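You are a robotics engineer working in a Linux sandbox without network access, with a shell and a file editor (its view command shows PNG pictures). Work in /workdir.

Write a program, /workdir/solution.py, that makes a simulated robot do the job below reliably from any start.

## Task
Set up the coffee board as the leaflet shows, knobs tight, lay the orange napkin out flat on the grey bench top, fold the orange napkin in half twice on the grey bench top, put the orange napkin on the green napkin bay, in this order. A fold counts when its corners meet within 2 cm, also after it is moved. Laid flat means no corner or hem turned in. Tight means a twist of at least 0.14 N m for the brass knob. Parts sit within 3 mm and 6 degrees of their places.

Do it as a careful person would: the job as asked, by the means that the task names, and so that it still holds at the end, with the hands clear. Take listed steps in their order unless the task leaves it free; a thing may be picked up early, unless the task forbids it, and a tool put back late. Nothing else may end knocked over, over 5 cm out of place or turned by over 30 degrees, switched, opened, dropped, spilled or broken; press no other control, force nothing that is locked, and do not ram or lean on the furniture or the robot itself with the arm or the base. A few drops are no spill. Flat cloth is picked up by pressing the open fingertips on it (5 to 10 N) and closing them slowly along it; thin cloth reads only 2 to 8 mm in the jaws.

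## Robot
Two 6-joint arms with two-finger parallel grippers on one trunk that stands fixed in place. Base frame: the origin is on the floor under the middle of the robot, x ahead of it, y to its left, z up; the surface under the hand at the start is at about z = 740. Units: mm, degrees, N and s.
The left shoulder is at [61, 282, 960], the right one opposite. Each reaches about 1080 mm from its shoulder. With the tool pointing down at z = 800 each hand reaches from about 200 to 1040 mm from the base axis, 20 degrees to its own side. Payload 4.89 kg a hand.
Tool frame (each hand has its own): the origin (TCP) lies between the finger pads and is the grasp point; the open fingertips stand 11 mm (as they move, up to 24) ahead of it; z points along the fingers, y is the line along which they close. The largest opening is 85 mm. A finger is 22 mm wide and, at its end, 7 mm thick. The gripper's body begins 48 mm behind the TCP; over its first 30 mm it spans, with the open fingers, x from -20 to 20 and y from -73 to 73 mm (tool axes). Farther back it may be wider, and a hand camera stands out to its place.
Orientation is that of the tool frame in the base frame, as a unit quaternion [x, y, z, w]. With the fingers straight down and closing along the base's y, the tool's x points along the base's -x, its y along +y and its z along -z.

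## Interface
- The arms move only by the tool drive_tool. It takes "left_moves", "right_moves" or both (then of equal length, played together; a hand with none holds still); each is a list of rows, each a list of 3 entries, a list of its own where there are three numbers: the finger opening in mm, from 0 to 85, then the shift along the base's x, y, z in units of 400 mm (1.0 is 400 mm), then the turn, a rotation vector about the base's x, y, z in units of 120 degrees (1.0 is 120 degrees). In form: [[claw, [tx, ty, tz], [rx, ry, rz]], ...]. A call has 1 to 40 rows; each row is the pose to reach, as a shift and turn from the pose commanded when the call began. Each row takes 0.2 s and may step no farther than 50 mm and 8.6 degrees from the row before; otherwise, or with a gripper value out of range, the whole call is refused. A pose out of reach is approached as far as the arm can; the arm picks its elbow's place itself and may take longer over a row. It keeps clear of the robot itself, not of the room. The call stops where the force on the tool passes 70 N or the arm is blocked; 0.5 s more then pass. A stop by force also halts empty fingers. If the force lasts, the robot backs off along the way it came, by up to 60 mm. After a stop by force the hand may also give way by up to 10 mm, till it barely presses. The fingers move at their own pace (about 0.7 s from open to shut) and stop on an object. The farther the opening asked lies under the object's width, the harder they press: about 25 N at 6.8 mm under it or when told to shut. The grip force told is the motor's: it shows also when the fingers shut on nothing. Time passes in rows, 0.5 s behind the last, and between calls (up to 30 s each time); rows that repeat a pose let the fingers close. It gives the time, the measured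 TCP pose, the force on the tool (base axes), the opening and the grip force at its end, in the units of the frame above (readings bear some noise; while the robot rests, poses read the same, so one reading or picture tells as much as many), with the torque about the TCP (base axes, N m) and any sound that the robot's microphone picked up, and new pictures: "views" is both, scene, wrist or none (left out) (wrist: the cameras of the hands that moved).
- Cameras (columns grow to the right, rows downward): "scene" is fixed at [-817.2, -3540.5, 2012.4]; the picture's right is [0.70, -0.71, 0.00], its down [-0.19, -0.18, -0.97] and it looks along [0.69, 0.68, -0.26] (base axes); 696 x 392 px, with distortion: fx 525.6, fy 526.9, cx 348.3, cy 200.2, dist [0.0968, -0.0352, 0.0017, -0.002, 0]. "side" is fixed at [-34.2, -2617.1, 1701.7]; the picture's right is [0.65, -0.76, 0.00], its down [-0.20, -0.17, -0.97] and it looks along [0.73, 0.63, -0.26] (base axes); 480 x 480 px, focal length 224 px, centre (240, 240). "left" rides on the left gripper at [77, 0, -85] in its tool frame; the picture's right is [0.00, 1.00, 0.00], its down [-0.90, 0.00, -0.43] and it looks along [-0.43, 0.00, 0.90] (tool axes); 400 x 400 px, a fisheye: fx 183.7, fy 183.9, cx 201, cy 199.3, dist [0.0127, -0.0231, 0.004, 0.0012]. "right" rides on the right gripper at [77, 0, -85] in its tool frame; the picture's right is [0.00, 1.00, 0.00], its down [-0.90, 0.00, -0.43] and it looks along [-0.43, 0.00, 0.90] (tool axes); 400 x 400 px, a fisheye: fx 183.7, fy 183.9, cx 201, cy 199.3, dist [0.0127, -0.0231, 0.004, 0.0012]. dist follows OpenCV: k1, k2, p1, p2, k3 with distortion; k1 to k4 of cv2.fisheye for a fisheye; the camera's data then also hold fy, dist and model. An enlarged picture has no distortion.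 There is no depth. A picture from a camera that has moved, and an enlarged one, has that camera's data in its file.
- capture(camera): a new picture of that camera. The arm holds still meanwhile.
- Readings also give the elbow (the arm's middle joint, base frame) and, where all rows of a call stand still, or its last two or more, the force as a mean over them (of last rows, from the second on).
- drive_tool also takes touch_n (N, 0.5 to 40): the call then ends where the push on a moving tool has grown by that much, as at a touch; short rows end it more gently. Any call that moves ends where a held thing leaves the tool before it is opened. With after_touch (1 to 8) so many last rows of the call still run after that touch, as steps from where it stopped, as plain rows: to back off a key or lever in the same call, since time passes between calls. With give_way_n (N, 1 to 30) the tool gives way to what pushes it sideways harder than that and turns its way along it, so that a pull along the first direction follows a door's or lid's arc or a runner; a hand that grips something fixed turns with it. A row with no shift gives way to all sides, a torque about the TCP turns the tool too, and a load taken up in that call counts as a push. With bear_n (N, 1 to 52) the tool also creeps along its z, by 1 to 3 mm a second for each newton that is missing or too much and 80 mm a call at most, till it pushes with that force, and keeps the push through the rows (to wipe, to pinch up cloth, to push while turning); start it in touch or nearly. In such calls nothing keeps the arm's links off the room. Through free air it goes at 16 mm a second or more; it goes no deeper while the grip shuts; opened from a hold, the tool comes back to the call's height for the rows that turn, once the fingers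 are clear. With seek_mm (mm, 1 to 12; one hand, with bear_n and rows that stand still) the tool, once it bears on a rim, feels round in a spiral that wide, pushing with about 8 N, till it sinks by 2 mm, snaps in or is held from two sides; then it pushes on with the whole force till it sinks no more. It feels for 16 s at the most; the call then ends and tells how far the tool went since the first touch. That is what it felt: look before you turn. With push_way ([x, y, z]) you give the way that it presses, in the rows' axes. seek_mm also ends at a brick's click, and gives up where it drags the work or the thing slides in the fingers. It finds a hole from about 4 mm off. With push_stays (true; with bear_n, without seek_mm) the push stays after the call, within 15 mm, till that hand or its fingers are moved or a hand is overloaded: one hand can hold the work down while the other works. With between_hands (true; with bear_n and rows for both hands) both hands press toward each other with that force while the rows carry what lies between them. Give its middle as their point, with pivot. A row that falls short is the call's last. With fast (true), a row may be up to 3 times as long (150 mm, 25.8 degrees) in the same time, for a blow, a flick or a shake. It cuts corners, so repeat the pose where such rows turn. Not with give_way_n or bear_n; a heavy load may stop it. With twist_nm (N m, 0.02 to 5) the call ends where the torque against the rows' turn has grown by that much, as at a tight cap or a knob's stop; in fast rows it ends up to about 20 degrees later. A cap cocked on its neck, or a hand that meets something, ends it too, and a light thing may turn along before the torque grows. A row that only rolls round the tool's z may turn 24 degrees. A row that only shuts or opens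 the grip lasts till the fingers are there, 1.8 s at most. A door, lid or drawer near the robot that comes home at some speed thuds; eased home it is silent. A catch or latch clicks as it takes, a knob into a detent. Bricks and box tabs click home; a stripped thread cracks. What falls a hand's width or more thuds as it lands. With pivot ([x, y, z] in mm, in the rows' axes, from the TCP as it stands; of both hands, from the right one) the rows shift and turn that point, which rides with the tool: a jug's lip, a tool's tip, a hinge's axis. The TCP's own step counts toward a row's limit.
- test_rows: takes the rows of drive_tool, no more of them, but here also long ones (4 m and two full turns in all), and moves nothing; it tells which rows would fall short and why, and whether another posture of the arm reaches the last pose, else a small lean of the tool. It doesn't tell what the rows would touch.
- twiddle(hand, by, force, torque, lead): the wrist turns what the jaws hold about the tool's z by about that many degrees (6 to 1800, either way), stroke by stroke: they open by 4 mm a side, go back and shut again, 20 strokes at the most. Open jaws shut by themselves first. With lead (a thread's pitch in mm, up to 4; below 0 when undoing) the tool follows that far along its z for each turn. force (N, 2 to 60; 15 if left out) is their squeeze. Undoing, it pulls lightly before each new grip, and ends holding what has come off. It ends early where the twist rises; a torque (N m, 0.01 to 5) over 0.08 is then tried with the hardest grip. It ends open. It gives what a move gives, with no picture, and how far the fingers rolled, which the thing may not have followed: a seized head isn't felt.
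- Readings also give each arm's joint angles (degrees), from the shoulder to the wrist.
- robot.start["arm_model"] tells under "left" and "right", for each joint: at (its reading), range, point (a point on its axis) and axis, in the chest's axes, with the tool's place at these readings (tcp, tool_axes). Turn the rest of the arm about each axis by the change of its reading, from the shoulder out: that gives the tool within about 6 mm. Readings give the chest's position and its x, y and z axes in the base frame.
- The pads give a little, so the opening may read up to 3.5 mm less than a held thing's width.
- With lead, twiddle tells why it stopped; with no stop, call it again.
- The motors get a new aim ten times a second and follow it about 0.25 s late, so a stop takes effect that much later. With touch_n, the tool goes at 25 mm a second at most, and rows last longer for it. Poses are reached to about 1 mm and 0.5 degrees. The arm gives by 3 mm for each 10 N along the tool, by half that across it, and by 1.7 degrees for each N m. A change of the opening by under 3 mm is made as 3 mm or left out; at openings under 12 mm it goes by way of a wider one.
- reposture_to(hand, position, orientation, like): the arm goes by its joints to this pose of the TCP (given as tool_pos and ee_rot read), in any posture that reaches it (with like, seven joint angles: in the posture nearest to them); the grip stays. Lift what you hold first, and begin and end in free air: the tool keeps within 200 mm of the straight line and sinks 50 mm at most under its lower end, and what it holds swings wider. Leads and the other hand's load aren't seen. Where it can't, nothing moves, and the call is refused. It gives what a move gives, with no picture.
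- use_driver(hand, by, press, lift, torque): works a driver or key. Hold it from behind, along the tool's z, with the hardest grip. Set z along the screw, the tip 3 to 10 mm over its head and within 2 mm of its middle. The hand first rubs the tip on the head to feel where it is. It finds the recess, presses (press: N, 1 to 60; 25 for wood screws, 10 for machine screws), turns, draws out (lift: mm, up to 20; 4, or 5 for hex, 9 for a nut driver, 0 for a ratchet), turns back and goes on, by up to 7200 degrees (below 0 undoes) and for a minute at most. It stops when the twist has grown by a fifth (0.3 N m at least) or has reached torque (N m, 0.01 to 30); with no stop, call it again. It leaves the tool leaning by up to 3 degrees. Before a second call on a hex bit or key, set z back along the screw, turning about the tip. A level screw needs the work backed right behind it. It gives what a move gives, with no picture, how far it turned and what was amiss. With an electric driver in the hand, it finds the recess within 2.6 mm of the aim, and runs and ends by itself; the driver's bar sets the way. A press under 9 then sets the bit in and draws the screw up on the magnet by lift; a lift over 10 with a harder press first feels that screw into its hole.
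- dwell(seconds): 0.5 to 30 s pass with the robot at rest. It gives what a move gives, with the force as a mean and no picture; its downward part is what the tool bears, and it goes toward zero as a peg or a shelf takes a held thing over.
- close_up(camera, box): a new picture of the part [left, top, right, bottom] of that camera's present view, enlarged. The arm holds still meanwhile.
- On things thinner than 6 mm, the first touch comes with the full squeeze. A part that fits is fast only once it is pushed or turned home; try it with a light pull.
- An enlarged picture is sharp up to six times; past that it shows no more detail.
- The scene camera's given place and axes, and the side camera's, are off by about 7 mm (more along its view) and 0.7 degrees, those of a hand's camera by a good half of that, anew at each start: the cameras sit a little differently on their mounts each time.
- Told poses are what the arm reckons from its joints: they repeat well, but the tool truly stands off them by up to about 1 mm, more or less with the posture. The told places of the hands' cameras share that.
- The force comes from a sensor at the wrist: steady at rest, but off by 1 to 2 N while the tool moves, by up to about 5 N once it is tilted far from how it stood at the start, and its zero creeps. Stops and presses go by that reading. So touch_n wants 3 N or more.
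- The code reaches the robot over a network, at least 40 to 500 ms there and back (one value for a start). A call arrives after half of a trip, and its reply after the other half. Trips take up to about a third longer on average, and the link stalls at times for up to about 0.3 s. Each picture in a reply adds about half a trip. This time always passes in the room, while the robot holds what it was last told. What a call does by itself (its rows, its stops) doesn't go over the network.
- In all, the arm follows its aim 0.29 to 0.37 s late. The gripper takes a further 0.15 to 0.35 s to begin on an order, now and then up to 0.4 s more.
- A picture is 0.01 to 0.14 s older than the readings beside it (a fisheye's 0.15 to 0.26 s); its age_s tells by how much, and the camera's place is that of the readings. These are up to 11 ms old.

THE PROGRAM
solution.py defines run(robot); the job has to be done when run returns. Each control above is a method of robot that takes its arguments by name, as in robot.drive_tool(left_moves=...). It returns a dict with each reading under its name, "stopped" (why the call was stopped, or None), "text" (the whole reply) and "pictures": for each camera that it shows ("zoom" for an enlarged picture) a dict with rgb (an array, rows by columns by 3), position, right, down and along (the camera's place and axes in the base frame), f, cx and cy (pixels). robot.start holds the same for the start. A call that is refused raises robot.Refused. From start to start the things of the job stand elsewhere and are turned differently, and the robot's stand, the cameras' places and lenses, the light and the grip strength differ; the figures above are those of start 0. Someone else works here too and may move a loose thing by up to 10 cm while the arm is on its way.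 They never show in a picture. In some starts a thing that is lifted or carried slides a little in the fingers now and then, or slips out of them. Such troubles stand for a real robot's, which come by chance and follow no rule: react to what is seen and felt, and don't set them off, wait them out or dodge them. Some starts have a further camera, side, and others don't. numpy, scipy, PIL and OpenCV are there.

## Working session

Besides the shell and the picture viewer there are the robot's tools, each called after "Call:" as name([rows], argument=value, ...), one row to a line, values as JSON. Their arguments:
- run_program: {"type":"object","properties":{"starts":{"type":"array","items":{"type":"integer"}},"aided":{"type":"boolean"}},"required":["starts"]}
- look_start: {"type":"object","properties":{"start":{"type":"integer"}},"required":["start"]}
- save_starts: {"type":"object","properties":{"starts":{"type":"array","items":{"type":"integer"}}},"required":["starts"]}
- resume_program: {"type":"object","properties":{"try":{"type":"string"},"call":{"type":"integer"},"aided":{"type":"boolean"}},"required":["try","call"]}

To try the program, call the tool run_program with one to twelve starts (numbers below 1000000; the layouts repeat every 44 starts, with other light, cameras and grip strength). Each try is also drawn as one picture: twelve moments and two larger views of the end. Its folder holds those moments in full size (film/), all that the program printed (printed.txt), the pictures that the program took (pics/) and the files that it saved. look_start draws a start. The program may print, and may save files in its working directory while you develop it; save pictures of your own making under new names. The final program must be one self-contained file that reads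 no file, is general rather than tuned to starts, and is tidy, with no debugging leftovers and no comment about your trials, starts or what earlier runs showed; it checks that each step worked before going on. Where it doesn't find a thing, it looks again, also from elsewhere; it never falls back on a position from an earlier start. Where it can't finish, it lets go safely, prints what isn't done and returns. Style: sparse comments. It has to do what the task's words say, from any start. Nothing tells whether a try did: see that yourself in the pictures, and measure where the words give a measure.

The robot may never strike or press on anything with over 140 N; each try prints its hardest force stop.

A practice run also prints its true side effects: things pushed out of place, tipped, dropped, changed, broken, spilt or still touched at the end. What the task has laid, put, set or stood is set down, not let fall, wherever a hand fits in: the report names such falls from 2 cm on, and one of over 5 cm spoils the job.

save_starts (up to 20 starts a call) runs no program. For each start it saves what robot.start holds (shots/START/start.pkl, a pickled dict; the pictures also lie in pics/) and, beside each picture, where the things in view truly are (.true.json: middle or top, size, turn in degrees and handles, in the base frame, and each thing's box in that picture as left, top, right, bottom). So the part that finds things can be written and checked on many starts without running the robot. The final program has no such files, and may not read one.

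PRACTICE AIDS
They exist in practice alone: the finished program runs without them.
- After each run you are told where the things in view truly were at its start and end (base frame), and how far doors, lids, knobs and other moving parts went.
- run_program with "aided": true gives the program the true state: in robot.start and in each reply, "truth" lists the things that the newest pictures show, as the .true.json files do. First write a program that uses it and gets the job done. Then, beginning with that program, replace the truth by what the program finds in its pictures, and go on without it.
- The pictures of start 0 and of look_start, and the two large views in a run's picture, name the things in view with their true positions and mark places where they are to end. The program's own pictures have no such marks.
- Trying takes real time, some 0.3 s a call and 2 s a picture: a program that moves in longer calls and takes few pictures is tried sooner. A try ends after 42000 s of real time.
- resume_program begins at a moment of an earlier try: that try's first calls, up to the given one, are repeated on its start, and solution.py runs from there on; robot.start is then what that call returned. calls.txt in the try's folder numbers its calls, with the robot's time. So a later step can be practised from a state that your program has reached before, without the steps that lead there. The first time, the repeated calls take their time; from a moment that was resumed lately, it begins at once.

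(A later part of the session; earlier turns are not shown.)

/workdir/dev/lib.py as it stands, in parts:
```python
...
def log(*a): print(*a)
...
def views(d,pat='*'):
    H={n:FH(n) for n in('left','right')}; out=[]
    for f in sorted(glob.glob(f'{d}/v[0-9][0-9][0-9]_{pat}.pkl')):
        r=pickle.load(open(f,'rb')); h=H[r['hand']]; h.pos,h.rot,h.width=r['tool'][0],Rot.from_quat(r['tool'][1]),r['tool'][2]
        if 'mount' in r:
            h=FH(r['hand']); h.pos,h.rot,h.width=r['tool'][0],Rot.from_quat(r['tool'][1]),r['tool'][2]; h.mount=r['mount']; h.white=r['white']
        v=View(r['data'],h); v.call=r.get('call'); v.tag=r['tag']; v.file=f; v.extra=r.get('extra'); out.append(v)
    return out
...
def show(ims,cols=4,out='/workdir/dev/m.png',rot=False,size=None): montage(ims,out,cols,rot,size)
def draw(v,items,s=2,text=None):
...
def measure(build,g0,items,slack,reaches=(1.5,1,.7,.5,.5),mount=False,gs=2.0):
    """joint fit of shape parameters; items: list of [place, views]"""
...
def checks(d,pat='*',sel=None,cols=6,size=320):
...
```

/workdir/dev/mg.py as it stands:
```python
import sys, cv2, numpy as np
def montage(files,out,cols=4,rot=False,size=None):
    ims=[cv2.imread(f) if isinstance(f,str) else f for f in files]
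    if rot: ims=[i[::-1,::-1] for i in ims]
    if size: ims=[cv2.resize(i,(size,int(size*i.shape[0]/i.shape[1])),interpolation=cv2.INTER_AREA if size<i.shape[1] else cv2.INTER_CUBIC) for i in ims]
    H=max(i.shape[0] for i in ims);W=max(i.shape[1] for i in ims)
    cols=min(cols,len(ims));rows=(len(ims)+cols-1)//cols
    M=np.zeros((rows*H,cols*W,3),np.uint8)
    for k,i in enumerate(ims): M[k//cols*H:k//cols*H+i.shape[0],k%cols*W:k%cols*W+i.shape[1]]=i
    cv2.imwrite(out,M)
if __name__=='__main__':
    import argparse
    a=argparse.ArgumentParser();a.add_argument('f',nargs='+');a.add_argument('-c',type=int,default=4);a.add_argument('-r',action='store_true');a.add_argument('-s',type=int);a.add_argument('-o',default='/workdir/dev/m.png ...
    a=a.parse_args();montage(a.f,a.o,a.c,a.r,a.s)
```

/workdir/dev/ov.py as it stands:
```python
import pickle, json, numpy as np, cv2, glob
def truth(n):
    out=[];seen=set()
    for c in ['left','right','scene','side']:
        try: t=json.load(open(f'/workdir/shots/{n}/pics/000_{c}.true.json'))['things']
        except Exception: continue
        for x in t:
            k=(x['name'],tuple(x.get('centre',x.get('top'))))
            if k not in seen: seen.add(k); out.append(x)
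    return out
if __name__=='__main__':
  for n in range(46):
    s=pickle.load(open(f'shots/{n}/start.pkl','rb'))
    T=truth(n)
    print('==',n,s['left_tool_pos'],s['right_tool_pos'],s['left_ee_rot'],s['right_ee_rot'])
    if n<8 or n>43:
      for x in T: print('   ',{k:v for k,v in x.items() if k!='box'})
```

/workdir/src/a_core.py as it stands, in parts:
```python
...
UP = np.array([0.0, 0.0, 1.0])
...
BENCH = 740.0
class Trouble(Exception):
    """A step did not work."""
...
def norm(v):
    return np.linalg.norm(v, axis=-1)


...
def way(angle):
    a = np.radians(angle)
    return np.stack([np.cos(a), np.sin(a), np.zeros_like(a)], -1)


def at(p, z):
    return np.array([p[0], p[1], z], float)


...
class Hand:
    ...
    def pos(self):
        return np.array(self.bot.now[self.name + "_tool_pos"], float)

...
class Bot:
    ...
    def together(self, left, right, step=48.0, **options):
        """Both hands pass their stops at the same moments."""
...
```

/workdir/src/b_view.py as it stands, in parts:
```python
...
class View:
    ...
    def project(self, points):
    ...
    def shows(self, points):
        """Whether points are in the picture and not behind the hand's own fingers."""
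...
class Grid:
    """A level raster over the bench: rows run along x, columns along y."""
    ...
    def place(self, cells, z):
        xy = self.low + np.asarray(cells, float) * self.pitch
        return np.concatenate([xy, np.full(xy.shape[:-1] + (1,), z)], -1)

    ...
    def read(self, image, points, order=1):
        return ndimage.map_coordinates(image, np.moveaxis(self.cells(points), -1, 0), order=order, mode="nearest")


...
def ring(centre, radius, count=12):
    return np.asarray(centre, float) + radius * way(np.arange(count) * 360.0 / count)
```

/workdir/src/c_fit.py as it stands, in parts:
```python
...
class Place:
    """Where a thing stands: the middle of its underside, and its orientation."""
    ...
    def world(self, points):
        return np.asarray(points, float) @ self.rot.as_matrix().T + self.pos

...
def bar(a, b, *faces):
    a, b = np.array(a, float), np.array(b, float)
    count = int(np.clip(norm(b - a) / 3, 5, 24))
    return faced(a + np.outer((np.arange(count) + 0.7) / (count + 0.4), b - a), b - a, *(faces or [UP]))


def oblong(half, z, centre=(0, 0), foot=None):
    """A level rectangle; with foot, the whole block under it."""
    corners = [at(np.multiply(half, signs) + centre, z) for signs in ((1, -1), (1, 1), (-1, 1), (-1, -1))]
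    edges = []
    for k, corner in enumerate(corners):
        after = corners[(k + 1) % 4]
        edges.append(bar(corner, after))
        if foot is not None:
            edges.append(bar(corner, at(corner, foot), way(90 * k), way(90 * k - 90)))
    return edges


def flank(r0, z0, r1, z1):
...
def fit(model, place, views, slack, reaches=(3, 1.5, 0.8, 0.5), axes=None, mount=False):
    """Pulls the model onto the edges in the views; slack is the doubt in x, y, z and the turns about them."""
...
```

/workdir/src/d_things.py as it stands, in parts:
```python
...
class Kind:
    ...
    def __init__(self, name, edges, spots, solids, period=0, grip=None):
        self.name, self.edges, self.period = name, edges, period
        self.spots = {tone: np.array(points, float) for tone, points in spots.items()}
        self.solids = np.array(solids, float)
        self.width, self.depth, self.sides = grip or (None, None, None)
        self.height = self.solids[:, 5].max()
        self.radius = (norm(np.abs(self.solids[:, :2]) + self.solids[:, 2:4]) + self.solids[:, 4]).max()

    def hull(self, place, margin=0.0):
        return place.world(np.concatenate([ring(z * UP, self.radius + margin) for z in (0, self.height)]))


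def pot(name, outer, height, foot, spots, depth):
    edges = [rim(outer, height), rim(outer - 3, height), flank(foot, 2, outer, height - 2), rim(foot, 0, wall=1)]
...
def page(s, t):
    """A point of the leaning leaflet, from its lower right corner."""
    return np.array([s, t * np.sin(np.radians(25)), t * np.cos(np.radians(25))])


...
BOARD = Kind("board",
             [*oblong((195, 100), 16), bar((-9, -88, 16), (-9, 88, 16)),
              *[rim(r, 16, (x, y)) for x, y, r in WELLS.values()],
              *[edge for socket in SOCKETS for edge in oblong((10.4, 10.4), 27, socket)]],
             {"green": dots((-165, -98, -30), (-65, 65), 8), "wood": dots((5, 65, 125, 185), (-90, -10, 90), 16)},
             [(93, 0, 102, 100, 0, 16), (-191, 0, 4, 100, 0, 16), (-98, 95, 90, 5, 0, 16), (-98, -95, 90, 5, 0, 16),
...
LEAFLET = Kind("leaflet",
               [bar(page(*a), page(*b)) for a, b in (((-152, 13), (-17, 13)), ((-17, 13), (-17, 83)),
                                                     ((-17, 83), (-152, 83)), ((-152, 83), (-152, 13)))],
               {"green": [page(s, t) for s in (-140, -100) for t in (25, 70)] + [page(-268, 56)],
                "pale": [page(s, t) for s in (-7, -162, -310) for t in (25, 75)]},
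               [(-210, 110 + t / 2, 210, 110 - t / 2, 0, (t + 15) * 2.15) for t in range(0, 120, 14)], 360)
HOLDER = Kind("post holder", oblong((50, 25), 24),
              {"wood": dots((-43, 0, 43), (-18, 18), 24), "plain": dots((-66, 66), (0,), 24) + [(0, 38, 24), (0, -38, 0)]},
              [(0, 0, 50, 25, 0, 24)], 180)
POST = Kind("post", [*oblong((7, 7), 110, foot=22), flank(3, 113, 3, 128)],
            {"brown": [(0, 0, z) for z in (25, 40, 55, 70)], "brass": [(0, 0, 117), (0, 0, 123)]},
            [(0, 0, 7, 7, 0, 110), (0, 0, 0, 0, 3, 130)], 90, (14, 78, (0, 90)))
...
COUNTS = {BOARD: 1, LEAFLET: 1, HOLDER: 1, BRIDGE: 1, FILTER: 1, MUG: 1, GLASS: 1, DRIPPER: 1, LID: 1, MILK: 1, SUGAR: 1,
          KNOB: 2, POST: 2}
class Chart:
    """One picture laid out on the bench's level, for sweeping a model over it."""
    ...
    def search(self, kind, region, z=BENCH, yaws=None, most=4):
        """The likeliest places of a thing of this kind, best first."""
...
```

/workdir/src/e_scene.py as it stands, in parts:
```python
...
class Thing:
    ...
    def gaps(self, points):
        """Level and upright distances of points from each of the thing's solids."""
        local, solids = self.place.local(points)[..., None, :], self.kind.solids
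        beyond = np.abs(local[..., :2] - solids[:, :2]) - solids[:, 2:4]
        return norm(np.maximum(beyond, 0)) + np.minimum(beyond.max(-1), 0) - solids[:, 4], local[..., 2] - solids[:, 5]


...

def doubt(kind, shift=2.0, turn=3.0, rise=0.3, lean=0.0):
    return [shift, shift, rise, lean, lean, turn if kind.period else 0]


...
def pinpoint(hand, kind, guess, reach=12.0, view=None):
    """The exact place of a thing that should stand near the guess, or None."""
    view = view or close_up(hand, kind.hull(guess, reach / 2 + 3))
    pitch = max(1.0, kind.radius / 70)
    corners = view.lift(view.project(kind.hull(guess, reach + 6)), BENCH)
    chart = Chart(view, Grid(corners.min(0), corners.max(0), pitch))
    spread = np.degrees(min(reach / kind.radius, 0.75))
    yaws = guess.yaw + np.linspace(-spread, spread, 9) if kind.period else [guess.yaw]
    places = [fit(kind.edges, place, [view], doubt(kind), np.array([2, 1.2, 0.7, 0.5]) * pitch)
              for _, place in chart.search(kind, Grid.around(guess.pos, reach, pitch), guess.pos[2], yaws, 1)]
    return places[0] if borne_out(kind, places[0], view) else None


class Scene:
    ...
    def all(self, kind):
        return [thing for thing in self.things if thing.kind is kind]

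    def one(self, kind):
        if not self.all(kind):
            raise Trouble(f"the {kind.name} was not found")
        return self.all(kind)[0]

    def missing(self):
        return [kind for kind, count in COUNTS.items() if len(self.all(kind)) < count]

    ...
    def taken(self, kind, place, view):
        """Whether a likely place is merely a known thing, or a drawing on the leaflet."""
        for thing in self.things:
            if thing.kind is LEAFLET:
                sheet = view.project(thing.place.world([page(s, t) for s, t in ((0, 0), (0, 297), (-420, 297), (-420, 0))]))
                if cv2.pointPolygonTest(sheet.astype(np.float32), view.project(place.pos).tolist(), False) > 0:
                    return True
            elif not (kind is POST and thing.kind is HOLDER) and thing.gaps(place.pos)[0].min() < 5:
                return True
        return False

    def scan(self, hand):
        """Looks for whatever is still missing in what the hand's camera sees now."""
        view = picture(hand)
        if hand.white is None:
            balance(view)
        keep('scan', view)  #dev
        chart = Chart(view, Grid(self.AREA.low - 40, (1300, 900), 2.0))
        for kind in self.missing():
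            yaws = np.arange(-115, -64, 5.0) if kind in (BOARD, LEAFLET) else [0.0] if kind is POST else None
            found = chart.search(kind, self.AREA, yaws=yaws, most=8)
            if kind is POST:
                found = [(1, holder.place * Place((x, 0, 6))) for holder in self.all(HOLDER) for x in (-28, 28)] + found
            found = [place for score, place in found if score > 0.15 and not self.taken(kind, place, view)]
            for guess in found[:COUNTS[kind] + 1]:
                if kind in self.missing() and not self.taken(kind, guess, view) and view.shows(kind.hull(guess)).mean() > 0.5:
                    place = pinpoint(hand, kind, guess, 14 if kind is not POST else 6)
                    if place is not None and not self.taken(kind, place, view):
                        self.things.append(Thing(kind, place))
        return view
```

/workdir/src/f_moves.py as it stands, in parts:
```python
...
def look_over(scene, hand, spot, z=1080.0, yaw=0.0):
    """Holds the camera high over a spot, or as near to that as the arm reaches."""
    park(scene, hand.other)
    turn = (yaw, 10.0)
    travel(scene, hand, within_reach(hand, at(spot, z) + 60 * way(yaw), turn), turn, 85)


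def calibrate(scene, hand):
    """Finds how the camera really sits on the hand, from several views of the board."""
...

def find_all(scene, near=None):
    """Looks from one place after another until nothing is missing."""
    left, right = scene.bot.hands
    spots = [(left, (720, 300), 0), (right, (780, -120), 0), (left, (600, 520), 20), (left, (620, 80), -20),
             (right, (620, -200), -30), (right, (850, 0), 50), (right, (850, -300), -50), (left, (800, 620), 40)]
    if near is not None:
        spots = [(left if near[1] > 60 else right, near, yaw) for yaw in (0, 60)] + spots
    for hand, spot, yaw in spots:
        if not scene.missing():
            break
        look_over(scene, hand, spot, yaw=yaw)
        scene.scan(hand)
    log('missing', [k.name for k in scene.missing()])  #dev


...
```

Call:
run_program(starts=[4,8,12,15], aided=true)

```text
start 4: the program ran to its end; ended at 140 s after 91 calls; force stops 0; side effects: none; picture: runs/013_start4/film.png
truly, at the start (base frame, mm): coffee board middle [783.0, 249.0, 753.0], turned -91.0 degrees; stand bridge middle [996.0, -164.0, 745.0], turned -122.0 degrees; coffee dripper middle [587.0, 173.0, 771.0], turned -68.0 degrees; stand post middle [851.0, -134.0, 811.0], turned -101.0 degrees; stand post middle [840.0, -189.0, 811.0], turned -101.0 degrees; mesh filter middle [602.0, 284.0, 762.0], turned -82.0 degrees; enamel mug middle [586.0, 404.0, 770.0], turned -83.0 degrees; sugar pot middle [675.0, 514.0, 760.0], turned -28.0 degrees; milk pot middle [632.0, 5.0, 767.0], turned 163.0 degrees; small water glass middle [773.0, -2.0, 771.0], turned -2.0 degrees; sugar pot lid middle [594.0, 523.0, 752.0], turned 93.0 degrees; brass knob middle [895.0, -344.0,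 748.0], turned -97.0 degrees; brass knob middle [787.0, -297.0, 748.0], turned -77.0 degrees; orange napkin middle [665.0, -188.0, 756.0], its own corners [[741.0, -88.0, 741.0], [744.0, -143.0, 743.0], [599.0, -270.0, 741.0], [623.0, -195.0, 741.0]], 32% lying open; grey bench top top [880.0, 50.0, 740.0], turned -90.0 degrees; green napkin bay top [784.0, 347.0, 748.0], turned -91.0 degrees
truly, at the end (base frame, mm): coffee board middle [783.0, 249.0, 753.0], turned -91.0 degrees; stand bridge middle [996.0, -164.0, 745.0], turned -122.0 degrees; coffee dripper middle [587.0, 173.0, 771.0], turned -68.0 degrees; stand post middle [851.0, -134.0, 811.0], turned -101.0 degrees; stand post middle [840.0, -189.0, 811.0], turned -101.0 degrees; mesh filter middle [602.0, 284.0, 762.0], turned -82.0 degrees; enamel mug middle [586.0, 404.0, 770.0], turned -83.0 degrees; sugar pot middle [675.0, 514.0, 760.0], turned -28.0 degrees; milk pot middle [632.0, 5.0, 767.0], turned 163.0 degrees; small water glass middle [773.0, -2.0, 771.0], turned -2.0 degrees; sugar pot lid middle [594.0, 523.0, 752.0], turned 93.0 degrees; brass knob middle [895.0, -344.0, 748.0], turned -97.0 degrees; brass knob middle [787.0, -297.0, 748.0], turned -77.0 degrees; orange napkin middle [665.0, -188.0, 756.0], its own corners [[741.0, -88.0, 741.0], [744.0, -143.0, 743.0], [599.0, -270.0, 741.0], [623.0, -195.0, 741.0]], 32% lying open; grey bench top top [880.0, 50.0, 740.0], turned -90.0 degrees; green napkin bay top [784.0, 347.0, 748.0], turned -91.0 degrees

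start 8: the program ran to its end; ended at 211 s after 145 calls; force stops 0; side effects: none; picture: runs/013_start8/film.png
truly, at the start (base frame, mm): coffee board middle [703.0, 230.0, 753.0], turned -87.0 degrees; stand bridge middle [756.0, -122.0, 745.0], turned -94.0 degrees; coffee dripper middle [538.0, 151.0, 771.0], turned -180.0 degrees; stand post middle [890.0, -180.0, 811.0], turned -63.0 degrees; stand post middle [915.0, -230.0, 811.0], turned -63.0 degrees; mesh filter middle [454.0, 305.0, 762.0], turned 121.0 degrees; enamel mug middle [508.0, 436.0, 770.0], turned -13.0 degrees; sugar pot middle [491.0, 536.0, 760.0], turned -105.0 degrees; milk pot middle [552.0, 292.0, 767.0], turned 85.0 degrees; small water glass middle [536.0, -12.0, 771.0], turned 103.0 degrees; sugar pot lid middle [617.0, 488.0, 752.0], turned -82.0 degrees; brass knob middle [670.0, -219.0, 748.0], turned 24.0 degrees; brass knob middle [824.0, -288.0, 748.0], turned 6.0 degrees; orange napkin middle [580.0, -154.0, 756.0], its own corners [[656.0, -38.0, 742.0], [657.0, -133.0, 741.0], [478.0, -232.0, 759.0], [560.0, -151.0, 758.0]], 29% lying open; grey bench top top [780.0, 50.0, 740.0], turned -90.0 degrees; green napkin bay top [699.0, 328.0, 748.0], turned -87.0 degrees
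truly, at the end (base frame, mm): coffee board middle [703.0, 230.0, 753.0], turned -87.0 degrees; stand bridge middle [756.0, -122.0, 745.0], turned -94.0 degrees; coffee dripper middle [538.0, 151.0, 771.0], turned -180.0 degrees; stand post middle [890.0, -180.0, 811.0], turned -63.0 degrees; stand post middle [915.0, -230.0, 811.0], turned -63.0 degrees; mesh filter middle [454.0, 305.0, 762.0], turned 121.0 degrees; enamel mug middle [508.0, 436.0, 770.0], turned -13.0 degrees; milk pot middle [552.0, 292.0, 767.0], turned 85.0 degrees; small water glass middle [536.0, -12.0, 771.0], turned 103.0 degrees; sugar pot lid middle [617.0, 488.0, 752.0], turned -82.0 degrees; brass knob middle [824.0, -288.0, 748.0], turned 6.0 degrees; orange napkin middle [580.0, -154.0, 756.0], its own corners [[656.0, -38.0, 742.0], [657.0, -133.0, 741.0], [478.0, -232.0, 759.0], [560.0, -151.0, 758.0]], 29% lying open; grey bench top top [780.0, 50.0, 740.0], turned -90.0 degrees; green napkin bay top [699.0, 328.0, 748.0], turned -87.0 degrees; leaflet middle [988.0, 137.0, 873.0], turned -99.0 degrees

start 12: the program ran to its end; ended at 176 s after 102 calls; force stops 0; side effects: none; picture: runs/013_start12/film.png
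truly, at the start (base frame, mm): coffee board middle [772.0, 204.0, 753.0], turned -91.0 degrees; stand bridge middle [820.0, -140.0, 745.0], turned -94.0 degrees; coffee dripper middle [534.0, 46.0, 771.0], turned -97.0 degrees; stand post middle [756.0, -257.0, 811.0], turned -94.0 degrees; stand post middle [752.0, -313.0, 811.0], turned -94.0 degrees; mesh filter middle [584.0, 253.0, 762.0], turned 43.0 degrees; enamel mug middle [665.0, 514.0, 770.0], turned -66.0 degrees; sugar pot middle [593.0, 391.0, 760.0], turned 53.0 degrees; milk pot middle [622.0, 27.0, 767.0], turned -154.0 degrees; small water glass middle [556.0, -110.0, 771.0], turned -96.0 degrees; sugar pot lid middle [523.0, 486.0, 752.0], turned 157.0 degrees; brass knob middle [863.0, -424.0, 748.0], turned -99.0 degrees; brass knob middle [712.0, -396.0, 748.0], turned 100.0 degrees; orange napkin middle [657.0, -128.0, 756.0], its own corners [[752.0, -43.0, 741.0], [737.0, -99.0, 740.0], [572.0, -187.0, 741.0], [577.0, -107.0, 773.0]], 30% lying open; grey bench top top [830.0, 0.0, 740.0], turned -90.0 degrees; green napkin bay top [774.0, 302.0, 748.0], turned -91.0 degrees
truly, at the end (base frame, mm): coffee board middle [772.0, 204.0, 753.0], turned -91.0 degrees; stand bridge middle [820.0, -140.0, 745.0], turned -94.0 degrees; coffee dripper middle [534.0, 46.0, 771.0], turned -97.0 degrees; stand post middle [756.0, -257.0, 811.0], turned -94.0 degrees; stand post middle [752.0, -313.0, 811.0], turned -94.0 degrees; mesh filter middle [584.0, 253.0, 762.0], turned 43.0 degrees; enamel mug middle [665.0, 514.0, 770.0], turned -66.0 degrees; sugar pot middle [593.0, 391.0, 760.0], turned 53.0 degrees; milk pot middle [622.0, 27.0, 767.0], turned -154.0 degrees; small water glass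 middle [556.0, -110.0, 771.0], turned -96.0 degrees; brass knob middle [863.0, -424.0, 748.0], turned -99.0 degrees; brass knob middle [712.0, -396.0, 748.0], turned 100.0 degrees; orange napkin middle [657.0, -128.0, 756.0], its own corners [[752.0, -43.0, 741.0], [737.0, -99.0, 740.0], [572.0, -187.0, 741.0], [577.0, -107.0, 773.0]], 30% lying open; grey bench top top [830.0, 0.0, 740.0], turned -90.0 degrees; green napkin bay top [774.0, 302.0, 748.0], turned -91.0 degrees; leaflet middle [995.0, -32.0, 873.0], turned -90.0 degrees

start 15: the program ran to its end; ended at 146 s after 103 calls; force stops 0; side effects: none; picture: runs/013_start15/film.png
truly, at the start (base frame, mm): coffee board middle [766.0, 414.0, 753.0], turned -90.0 degrees; stand bridge middle [789.0, 120.0, 745.0], turned -77.0 degrees; coffee dripper middle [567.0, 402.0, 771.0], turned -37.0 degrees; stand post middle [869.0, -22.0, 811.0], turned -101.0 degrees; stand post middle [858.0, -77.0, 811.0], turned -101.0 degrees; mesh filter middle [704.0, 812.0, 762.0], turned -7.0 degrees; enamel mug middle [554.0, 517.0, 770.0], turned 115.0 degrees; sugar pot middle [595.0, 643.0, 760.0], turned -115.0 degrees; milk pot middle [563.0, 210.0, 767.0], turned -90.0 degrees; small water glass middle [528.0, 145.0, 771.0], turned 153.0 degrees; sugar pot lid middle [610.0, 806.0, 752.0], turned -33.0 degrees; brass knob middle [791.0, -84.0, 748.0], turned -161.0 degrees; brass knob middle [969.0, -79.0, 748.0], turned 8.0 degrees; orange napkin middle [617.0, 22.0, 755.0], its own corners [[697.0, 132.0, 741.0], [711.0, 57.0, 745.0], [524.0, -33.0, 741.0], [579.0, 49.0, 766.0]], 28% lying open; grey bench top top [830.0, 250.0, 740.0], turned -90.0 degrees; green napkin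 bay top [765.0, 512.0, 748.0], turned -90.0 degrees
truly, at the end (base frame, mm): coffee board middle [766.0, 414.0, 753.0], turned -90.0 degrees; stand bridge middle [789.0, 120.0, 745.0], turned -77.0 degrees; coffee dripper middle [567.0, 402.0, 771.0], turned -37.0 degrees; stand post middle [869.0, -22.0, 811.0], turned -101.0 degrees; stand post middle [858.0, -77.0, 811.0], turned -101.0 degrees; mesh filter middle [704.0, 812.0, 762.0], turned -7.0 degrees; enamel mug middle [554.0, 517.0, 770.0], turned 115.0 degrees; sugar pot middle [595.0, 643.0, 760.0], turned -115.0 degrees; milk pot middle [563.0, 210.0, 767.0], turned -90.0 degrees; small water glass middle [528.0, 145.0, 771.0], turned 153.0 degrees; sugar pot lid middle [610.0, 806.0, 752.0], turned -33.0 degrees; brass knob middle [791.0, -84.0, 748.0], turned -161.0 degrees; brass knob middle [969.0, -79.0, 748.0], turned 8.0 degrees; orange napkin middle [617.0, 22.0, 755.0], its own corners [[697.0, 132.0, 741.0], [711.0, 57.0, 745.0], [524.0, -33.0, 741.0], [579.0, 49.0, 766.0]], 28% lying open; grey bench top top [830.0, 250.0, 740.0], turned -90.0 degrees; green napkin bay top [765.0, 512.0, 748.0], turned -90.0 degrees
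```

```bash
cd /workdir; grep -hv check runs/013_start*/log.txt | grep -E 'miss|calib|TROU|leaf'; python3 - <<'EOF'
exec(open('dev/lib.py').read())
ims=sum([checks(f'runs/013_start{n}',sel=lambda v,s,c:s<.7 or c<.6) for n in (4,8,12,15)],[]); print(len(ims))
show(ims[::max(1,len(ims)//36+1)][:40],8,size=250)
EOF
```

```text
missing ['leaflet', 'post']
calibrated right [ 0.29  0.4  -3.15 -0.08 -0.44 -0.19] [771.93 205.46 740.22] -91.24 [0.96 0.96 0.97 0.96 0.96]
calibrated left [-1.5   2.28  3.1  -0.26 -0.02 -0.02] [771.98 205.01 740.22] -91.24 [0.97 0.97 0.97 0.95 0.97 0.97]
missing ['leaflet']
calibrated right [ 1.72 -1.31 10.06 -0.21 -0.09 -0.39] [764.37 414.44 740.29] -89.41 [0.98 0.97 0.97 0.95 0.97 0.95]
calibrated left [1.08 1.26 4.32 0.2  0.07 0.04] [765.97 413.57 740.29] -89.68 [0.97 0.95 0.99 0.96 0.95 0.96]
missing ['leaflet']
calibrated right [-0.5   2.14 -9.39  0.33  0.46 -0.52] [783.13 248.71 740.16] -90.6 [0.95 0.97 0.97 0.95 0.93]
calibrated left [ 2.5  -0.67  1.41 -0.17  0.07 -0.25] [783.13 248.55 740.16] -90.57 [0.97 0.96 0.99 0.96 0.96 0.95]
missing ['leaflet', 'post']
calibrated right [-0.1   4.5   7.39  0.21 -0.14 -0.04] [703.46 230.41 740.11] -87.34 [0.96 0.95 0.98 0.96 0.95]
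calibrated left [-1.14  3.62  1.69 -0.67 -0.23  0.24] [703.92 230.5  740.11] -87.4 [0.97 0.95 0.99 0.97 0.95 0.96]
189
```

View /workdir/dev/m.png

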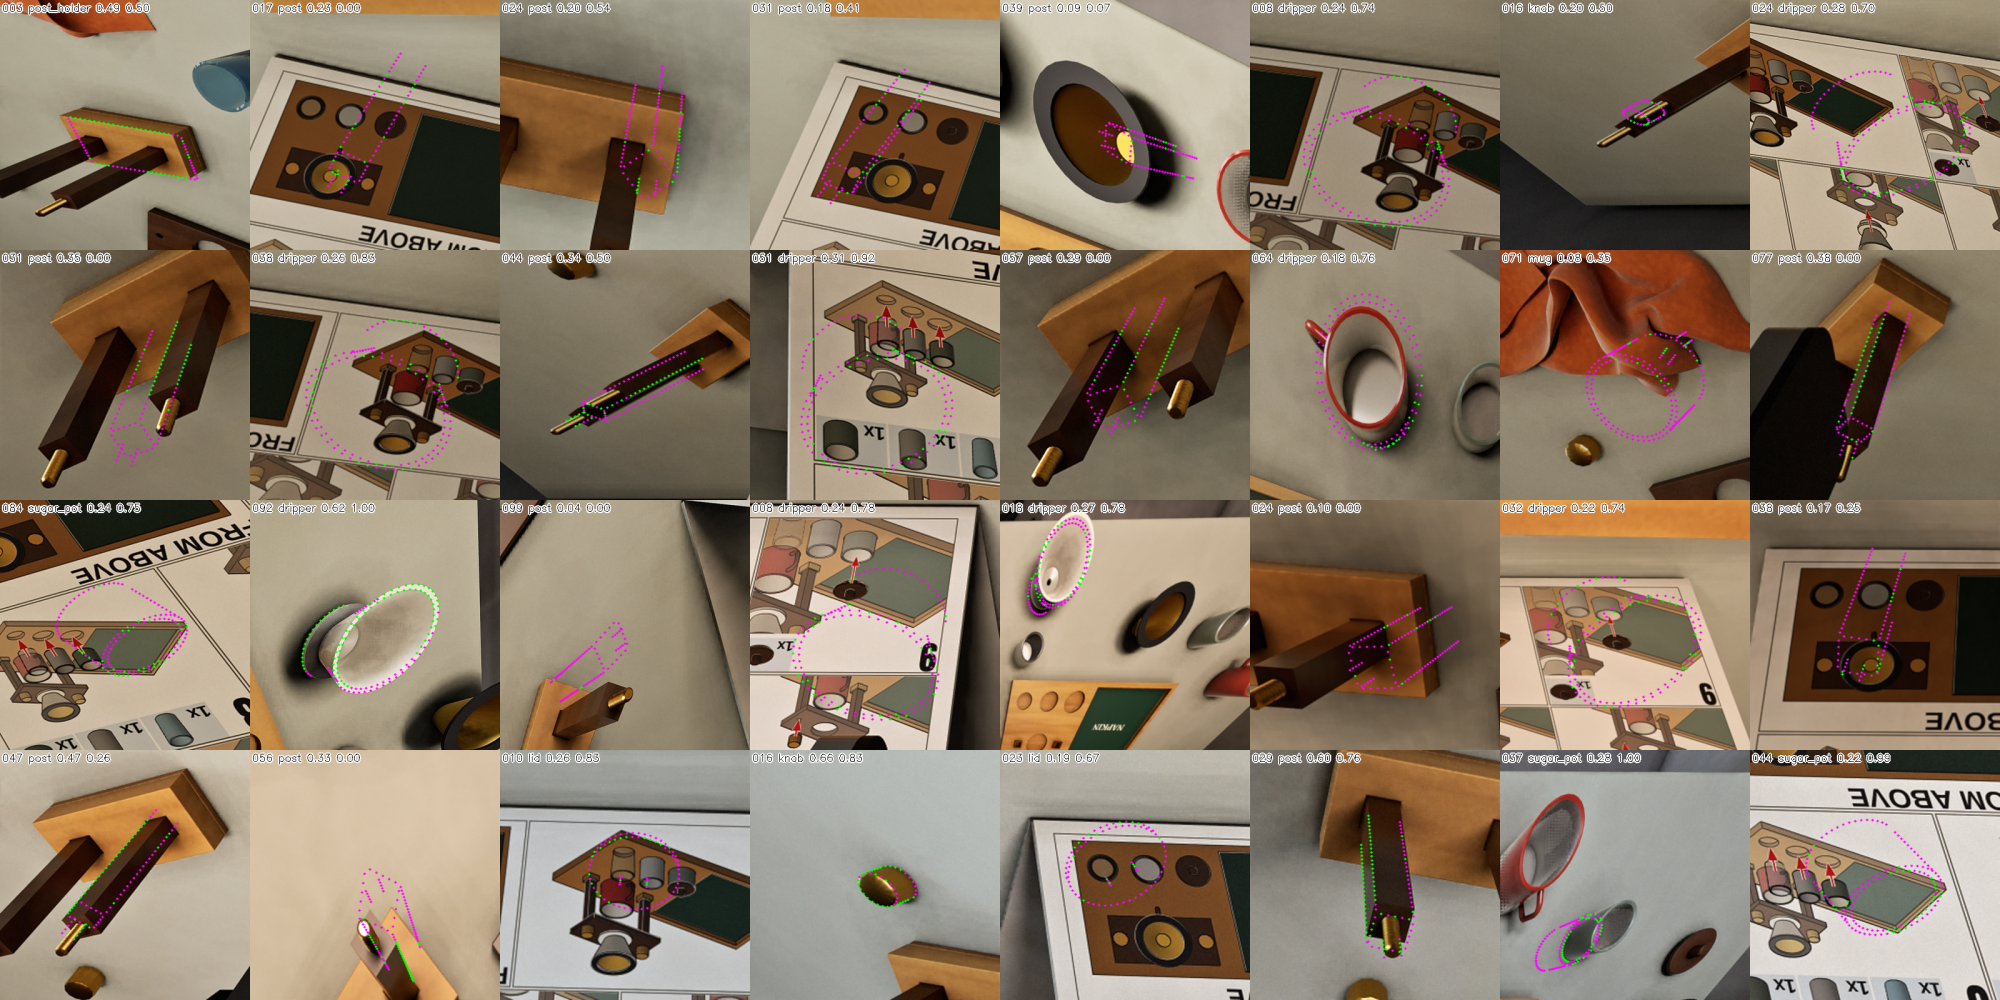

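```bash
cd /workdir && python3 - <<'EOF'
s=open('src/c_fit.py').read()
s=s.replace('''def oblong(half, z, centre=(0, 0), foot=None):
    """A level rectangle; with foot, the whole block under it."""''','''def oblong(half, z, centre=(0, 0), foot=None):
    """A level rectangle; with foot, also the block's edges down to that height."""''')
s=s.replace('''            edges.append(bar(corner, at(corner, foot), way(90 * k), way(90 * k - 90)))
''','''            edges.append(bar(corner, at(corner, foot), way(90 * k), way(90 * k - 90)))
        if foot == 0:
            edges.append(bar(at(corner, 0), at(after, 0), way(90 * k)))
''')
open('src/c_fit.py','w').write(s)
s=open('src/d_things.py').read()
s=s.replace('oblong((50, 25), 24),','oblong((50, 25), 24, foot=0),')
s=s.replace('''        self.radius = (norm(np.abs(self.solids[:, :2]) + self.solids[:, 2:4]) + self.solids[:, 4]).max()

    def hull(self, place, margin=0.0):
        return place.world(np.concatenate([ring(z * UP, self.radius + margin) for z in (0, self.height)]))
''','''        self.radius = (norm(np.abs(self.solids[:, :2]) + self.solids[:, 2:4]) + self.solids[:, 4]).max()
        self.points = np.concatenate([edge(400 * (way(a) + UP))[::3, 0] for edge in edges for a in (40, 160, 280)])

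    def hull(self, place, margin=0.0):
        """The modelled edges in the world, spread sideways by a margin."""
        return (place.world(self.points)[:, None] + ring(np.zeros(3), margin, 4 if margin else 1)).reshape(-1, 3)
''')
open('src/d_things.py','w').write(s)
s=open('src/e_scene.py').read()
s=s.replace("def doubt(kind, shift=2.0, turn=3.0, rise=0.3, lean=0.0):","def doubt(kind, shift=2.0, turn=3.0, rise=0.0, lean=0.0):")
s=s.replace("view.project(kind.hull(guess, reach + 6))","view.project(kind.hull(guess, reach + 14))")
s=s.replace('''    def scan(self, hand):
        """Looks for whatever is still missing in what the hand's camera sees now."""''','''    def scan(self, hand, kinds=COUNTS):
        """Looks for whatever is still missing in what the hand's camera sees now."""''')
s=s.replace("        for kind in self.missing():\n            yaws","        for kind in [kind for kind in self.missing() if kind in kinds]:\n            yaws")
s=s.replace('''            found = chart.search(kind, self.AREA, yaws=yaws, most=8)
            if kind is POST:
                found = [(1, holder.place * Place((x, 0, 6))) for holder in self.all(HOLDER) for x in (-28, 28)] + found
''','''            if kind is POST and not self.all(HOLDER):
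                continue
            found = chart.search(kind, self.AREA, yaws=yaws, most=8)
            if kind is POST:
                found = [(1, self.one(HOLDER).place * Place((x, 0, 6))) for x in (-28, 28)] + found
''')
s=s.replace("elif not (kind is POST and thing.kind is HOLDER) and thing.gaps(place.pos)[0].min() < 5:","elif not (kind is POST and thing.kind is HOLDER and place.pos[2] > BENCH + 3) and thing.gaps(place.pos)[0].min() < 5:")
s=s.replace("        return view\n\n\n","\n\n")
open('src/e_scene.py','w').write(s)
s=open('src/f_moves.py').read()
s=s[:s.index('def find_all')]+'''def find_all(scene, kinds=COUNTS, near=None):
    """Looks from one place after another until none of these kinds is missing."""
    left, right = scene.bot.hands
    spots = [(left, (700, 300), 0), (right, (780, -120), 0), (left, (600, 560), 20), (right, (620, -150), -20),
             (left, (620, 80), -20), (right, (850, 0), 50), (right, (850, -300), -50), (left, (800, 620), 40)]
    if near is not None:
        spots = [(left if near[1] > 60 else right, near, yaw) for yaw in (0, 60)] + spots
    for hand, spot, yaw in spots:
        if not set(kinds) & set(scene.missing()):
            break
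        look_over(scene, hand, spot, yaw=yaw)
        scene.scan(hand, kinds)
    log('missing', [k.name for k in scene.missing() if k in kinds])  #dev


def survey(scene):
    left, right = scene.bot.hands
    scene.bot.together(*[[(at(hand.pos, max(hand.pos[2], 1060)), None, 85)] for hand in scene.bot.hands])
    find_all(scene, [BOARD, LEAFLET])
    for hand in (left, right):
        if not calibrate(scene, hand):
            raise Trouble(f"the {hand.name} camera could not be checked against the board")
        look_over(scene, hand, (700, 100 + 220 * hand.side))
        scene.scan(hand)
    find_all(scene)


'''
open('src/f_moves.py','w').write(s)
EOF
cat > dev/tl.py <<'EOF'
exec(open('/workdir/dev/lib.py').read())
ims=[];items=[]
def build(s0=-152,s1=-17,t0=13,t1=83,g=-87):
    return [bar(page(*a), page(*b)) for a, b in (((s0,t0),(s1,t0)),((s1,t0),(s1,t1)),((s1,t1),(s0,t1)),((s0,t1),(s0,t0)))]
for n in (4,8,12,15):
    V=views(f'runs/013_start{n}','scan')
    for v in V[:2]:
        ch=Chart(v,Grid(Scene.AREA.low-40,(1300,900),2.0)); c=ch.search(LEAFLET,Scene.AREA,yaws=np.arange(-115,-64,5.),most=3)
        print(n,[(round(s,2),p.pos,p.yaw) for s,p in c[:2]], c[0][1].world(page(-210,148.5)))
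    for v in views(f'runs/013_start{n}'):
        if v.lens is None and v.shows(LEAFLET.hull(c[0][1],3)).mean()>.97:
            p=fit(LEAFLET.edges,c[0][1],[v],[5,5,0,0,0,3],(8,5,3,2,1)); items.append([p,[v]])
print(len(items),measure(build,dict(s0=-152,t0=13,t1=83),items,[2,2,0,0,0,1],(3,2,1.5,1,.7,.5)))
show([draw(v[0],[(LEAFLET.edges,p)],1) for p,v in items[:4]],4)
EOF
python3 dev/tl.py
```

```text
4 [(np.float32(0.75), array([916.,  33., 740.]), np.float64(-105.00000000000001)), (np.float32(0.33), array([967.,   9., 740.]), np.float64(-95.0))] [1030.97  219.6   874.59]
4 [(np.float32(0.57), array([907.,  30., 740.]), np.float64(-109.99999999999999)), (np.float32(0.25), array([835., 201., 740.]), np.float64(-80.0))] [1037.8   205.87  874.59]
8 [(np.float32(0.52), array([865., -57., 740.]), np.float64(-95.0)), (np.float32(0.35), array([571., 264., 740.]), np.float64(-105.00000000000001))] [945.82 146.73 874.59]
8 [(np.float32(0.92), array([856., -54., 740.]), np.float64(-100.0)), (np.float32(0.33), array([901., -51., 740.]), np.float64(-89.99999999999999))] [954.27 141.91 874.59]
12 [(np.float32(0.37), array([ 895., -237.,  740.]), np.float64(-89.99999999999999)), (np.float32(0.29), array([646., 255., 740.]), np.float64(-109.99999999999999))] [957.76 -27.   874.59]
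12 [(np.float32(0.69), array([ 901., -240.,  740.]), np.float64(-89.99999999999999)), (np.float32(0.23), array([820., 174., 740.]), np.float64(-80.0))] [963.76 -30.   874.59]
15 [(np.float32(0.97), array([928.,  51., 740.]), np.float64(-89.99999999999999)), (np.float32(0.35), array([976.,  51., 740.]), np.float64(-70.0))] [990.76 261.   874.59]
15 [(np.float32(0.83), array([928.,  63., 740.]), np.float64(-89.99999999999999)), (np.float32(0.3), array([886.,  78., 740.]), np.float64(-109.99999999999999))] [990.76 273.   874.59]
4 {'s0': -150.75, 't0': 13.68, 't1': 82.62}
```

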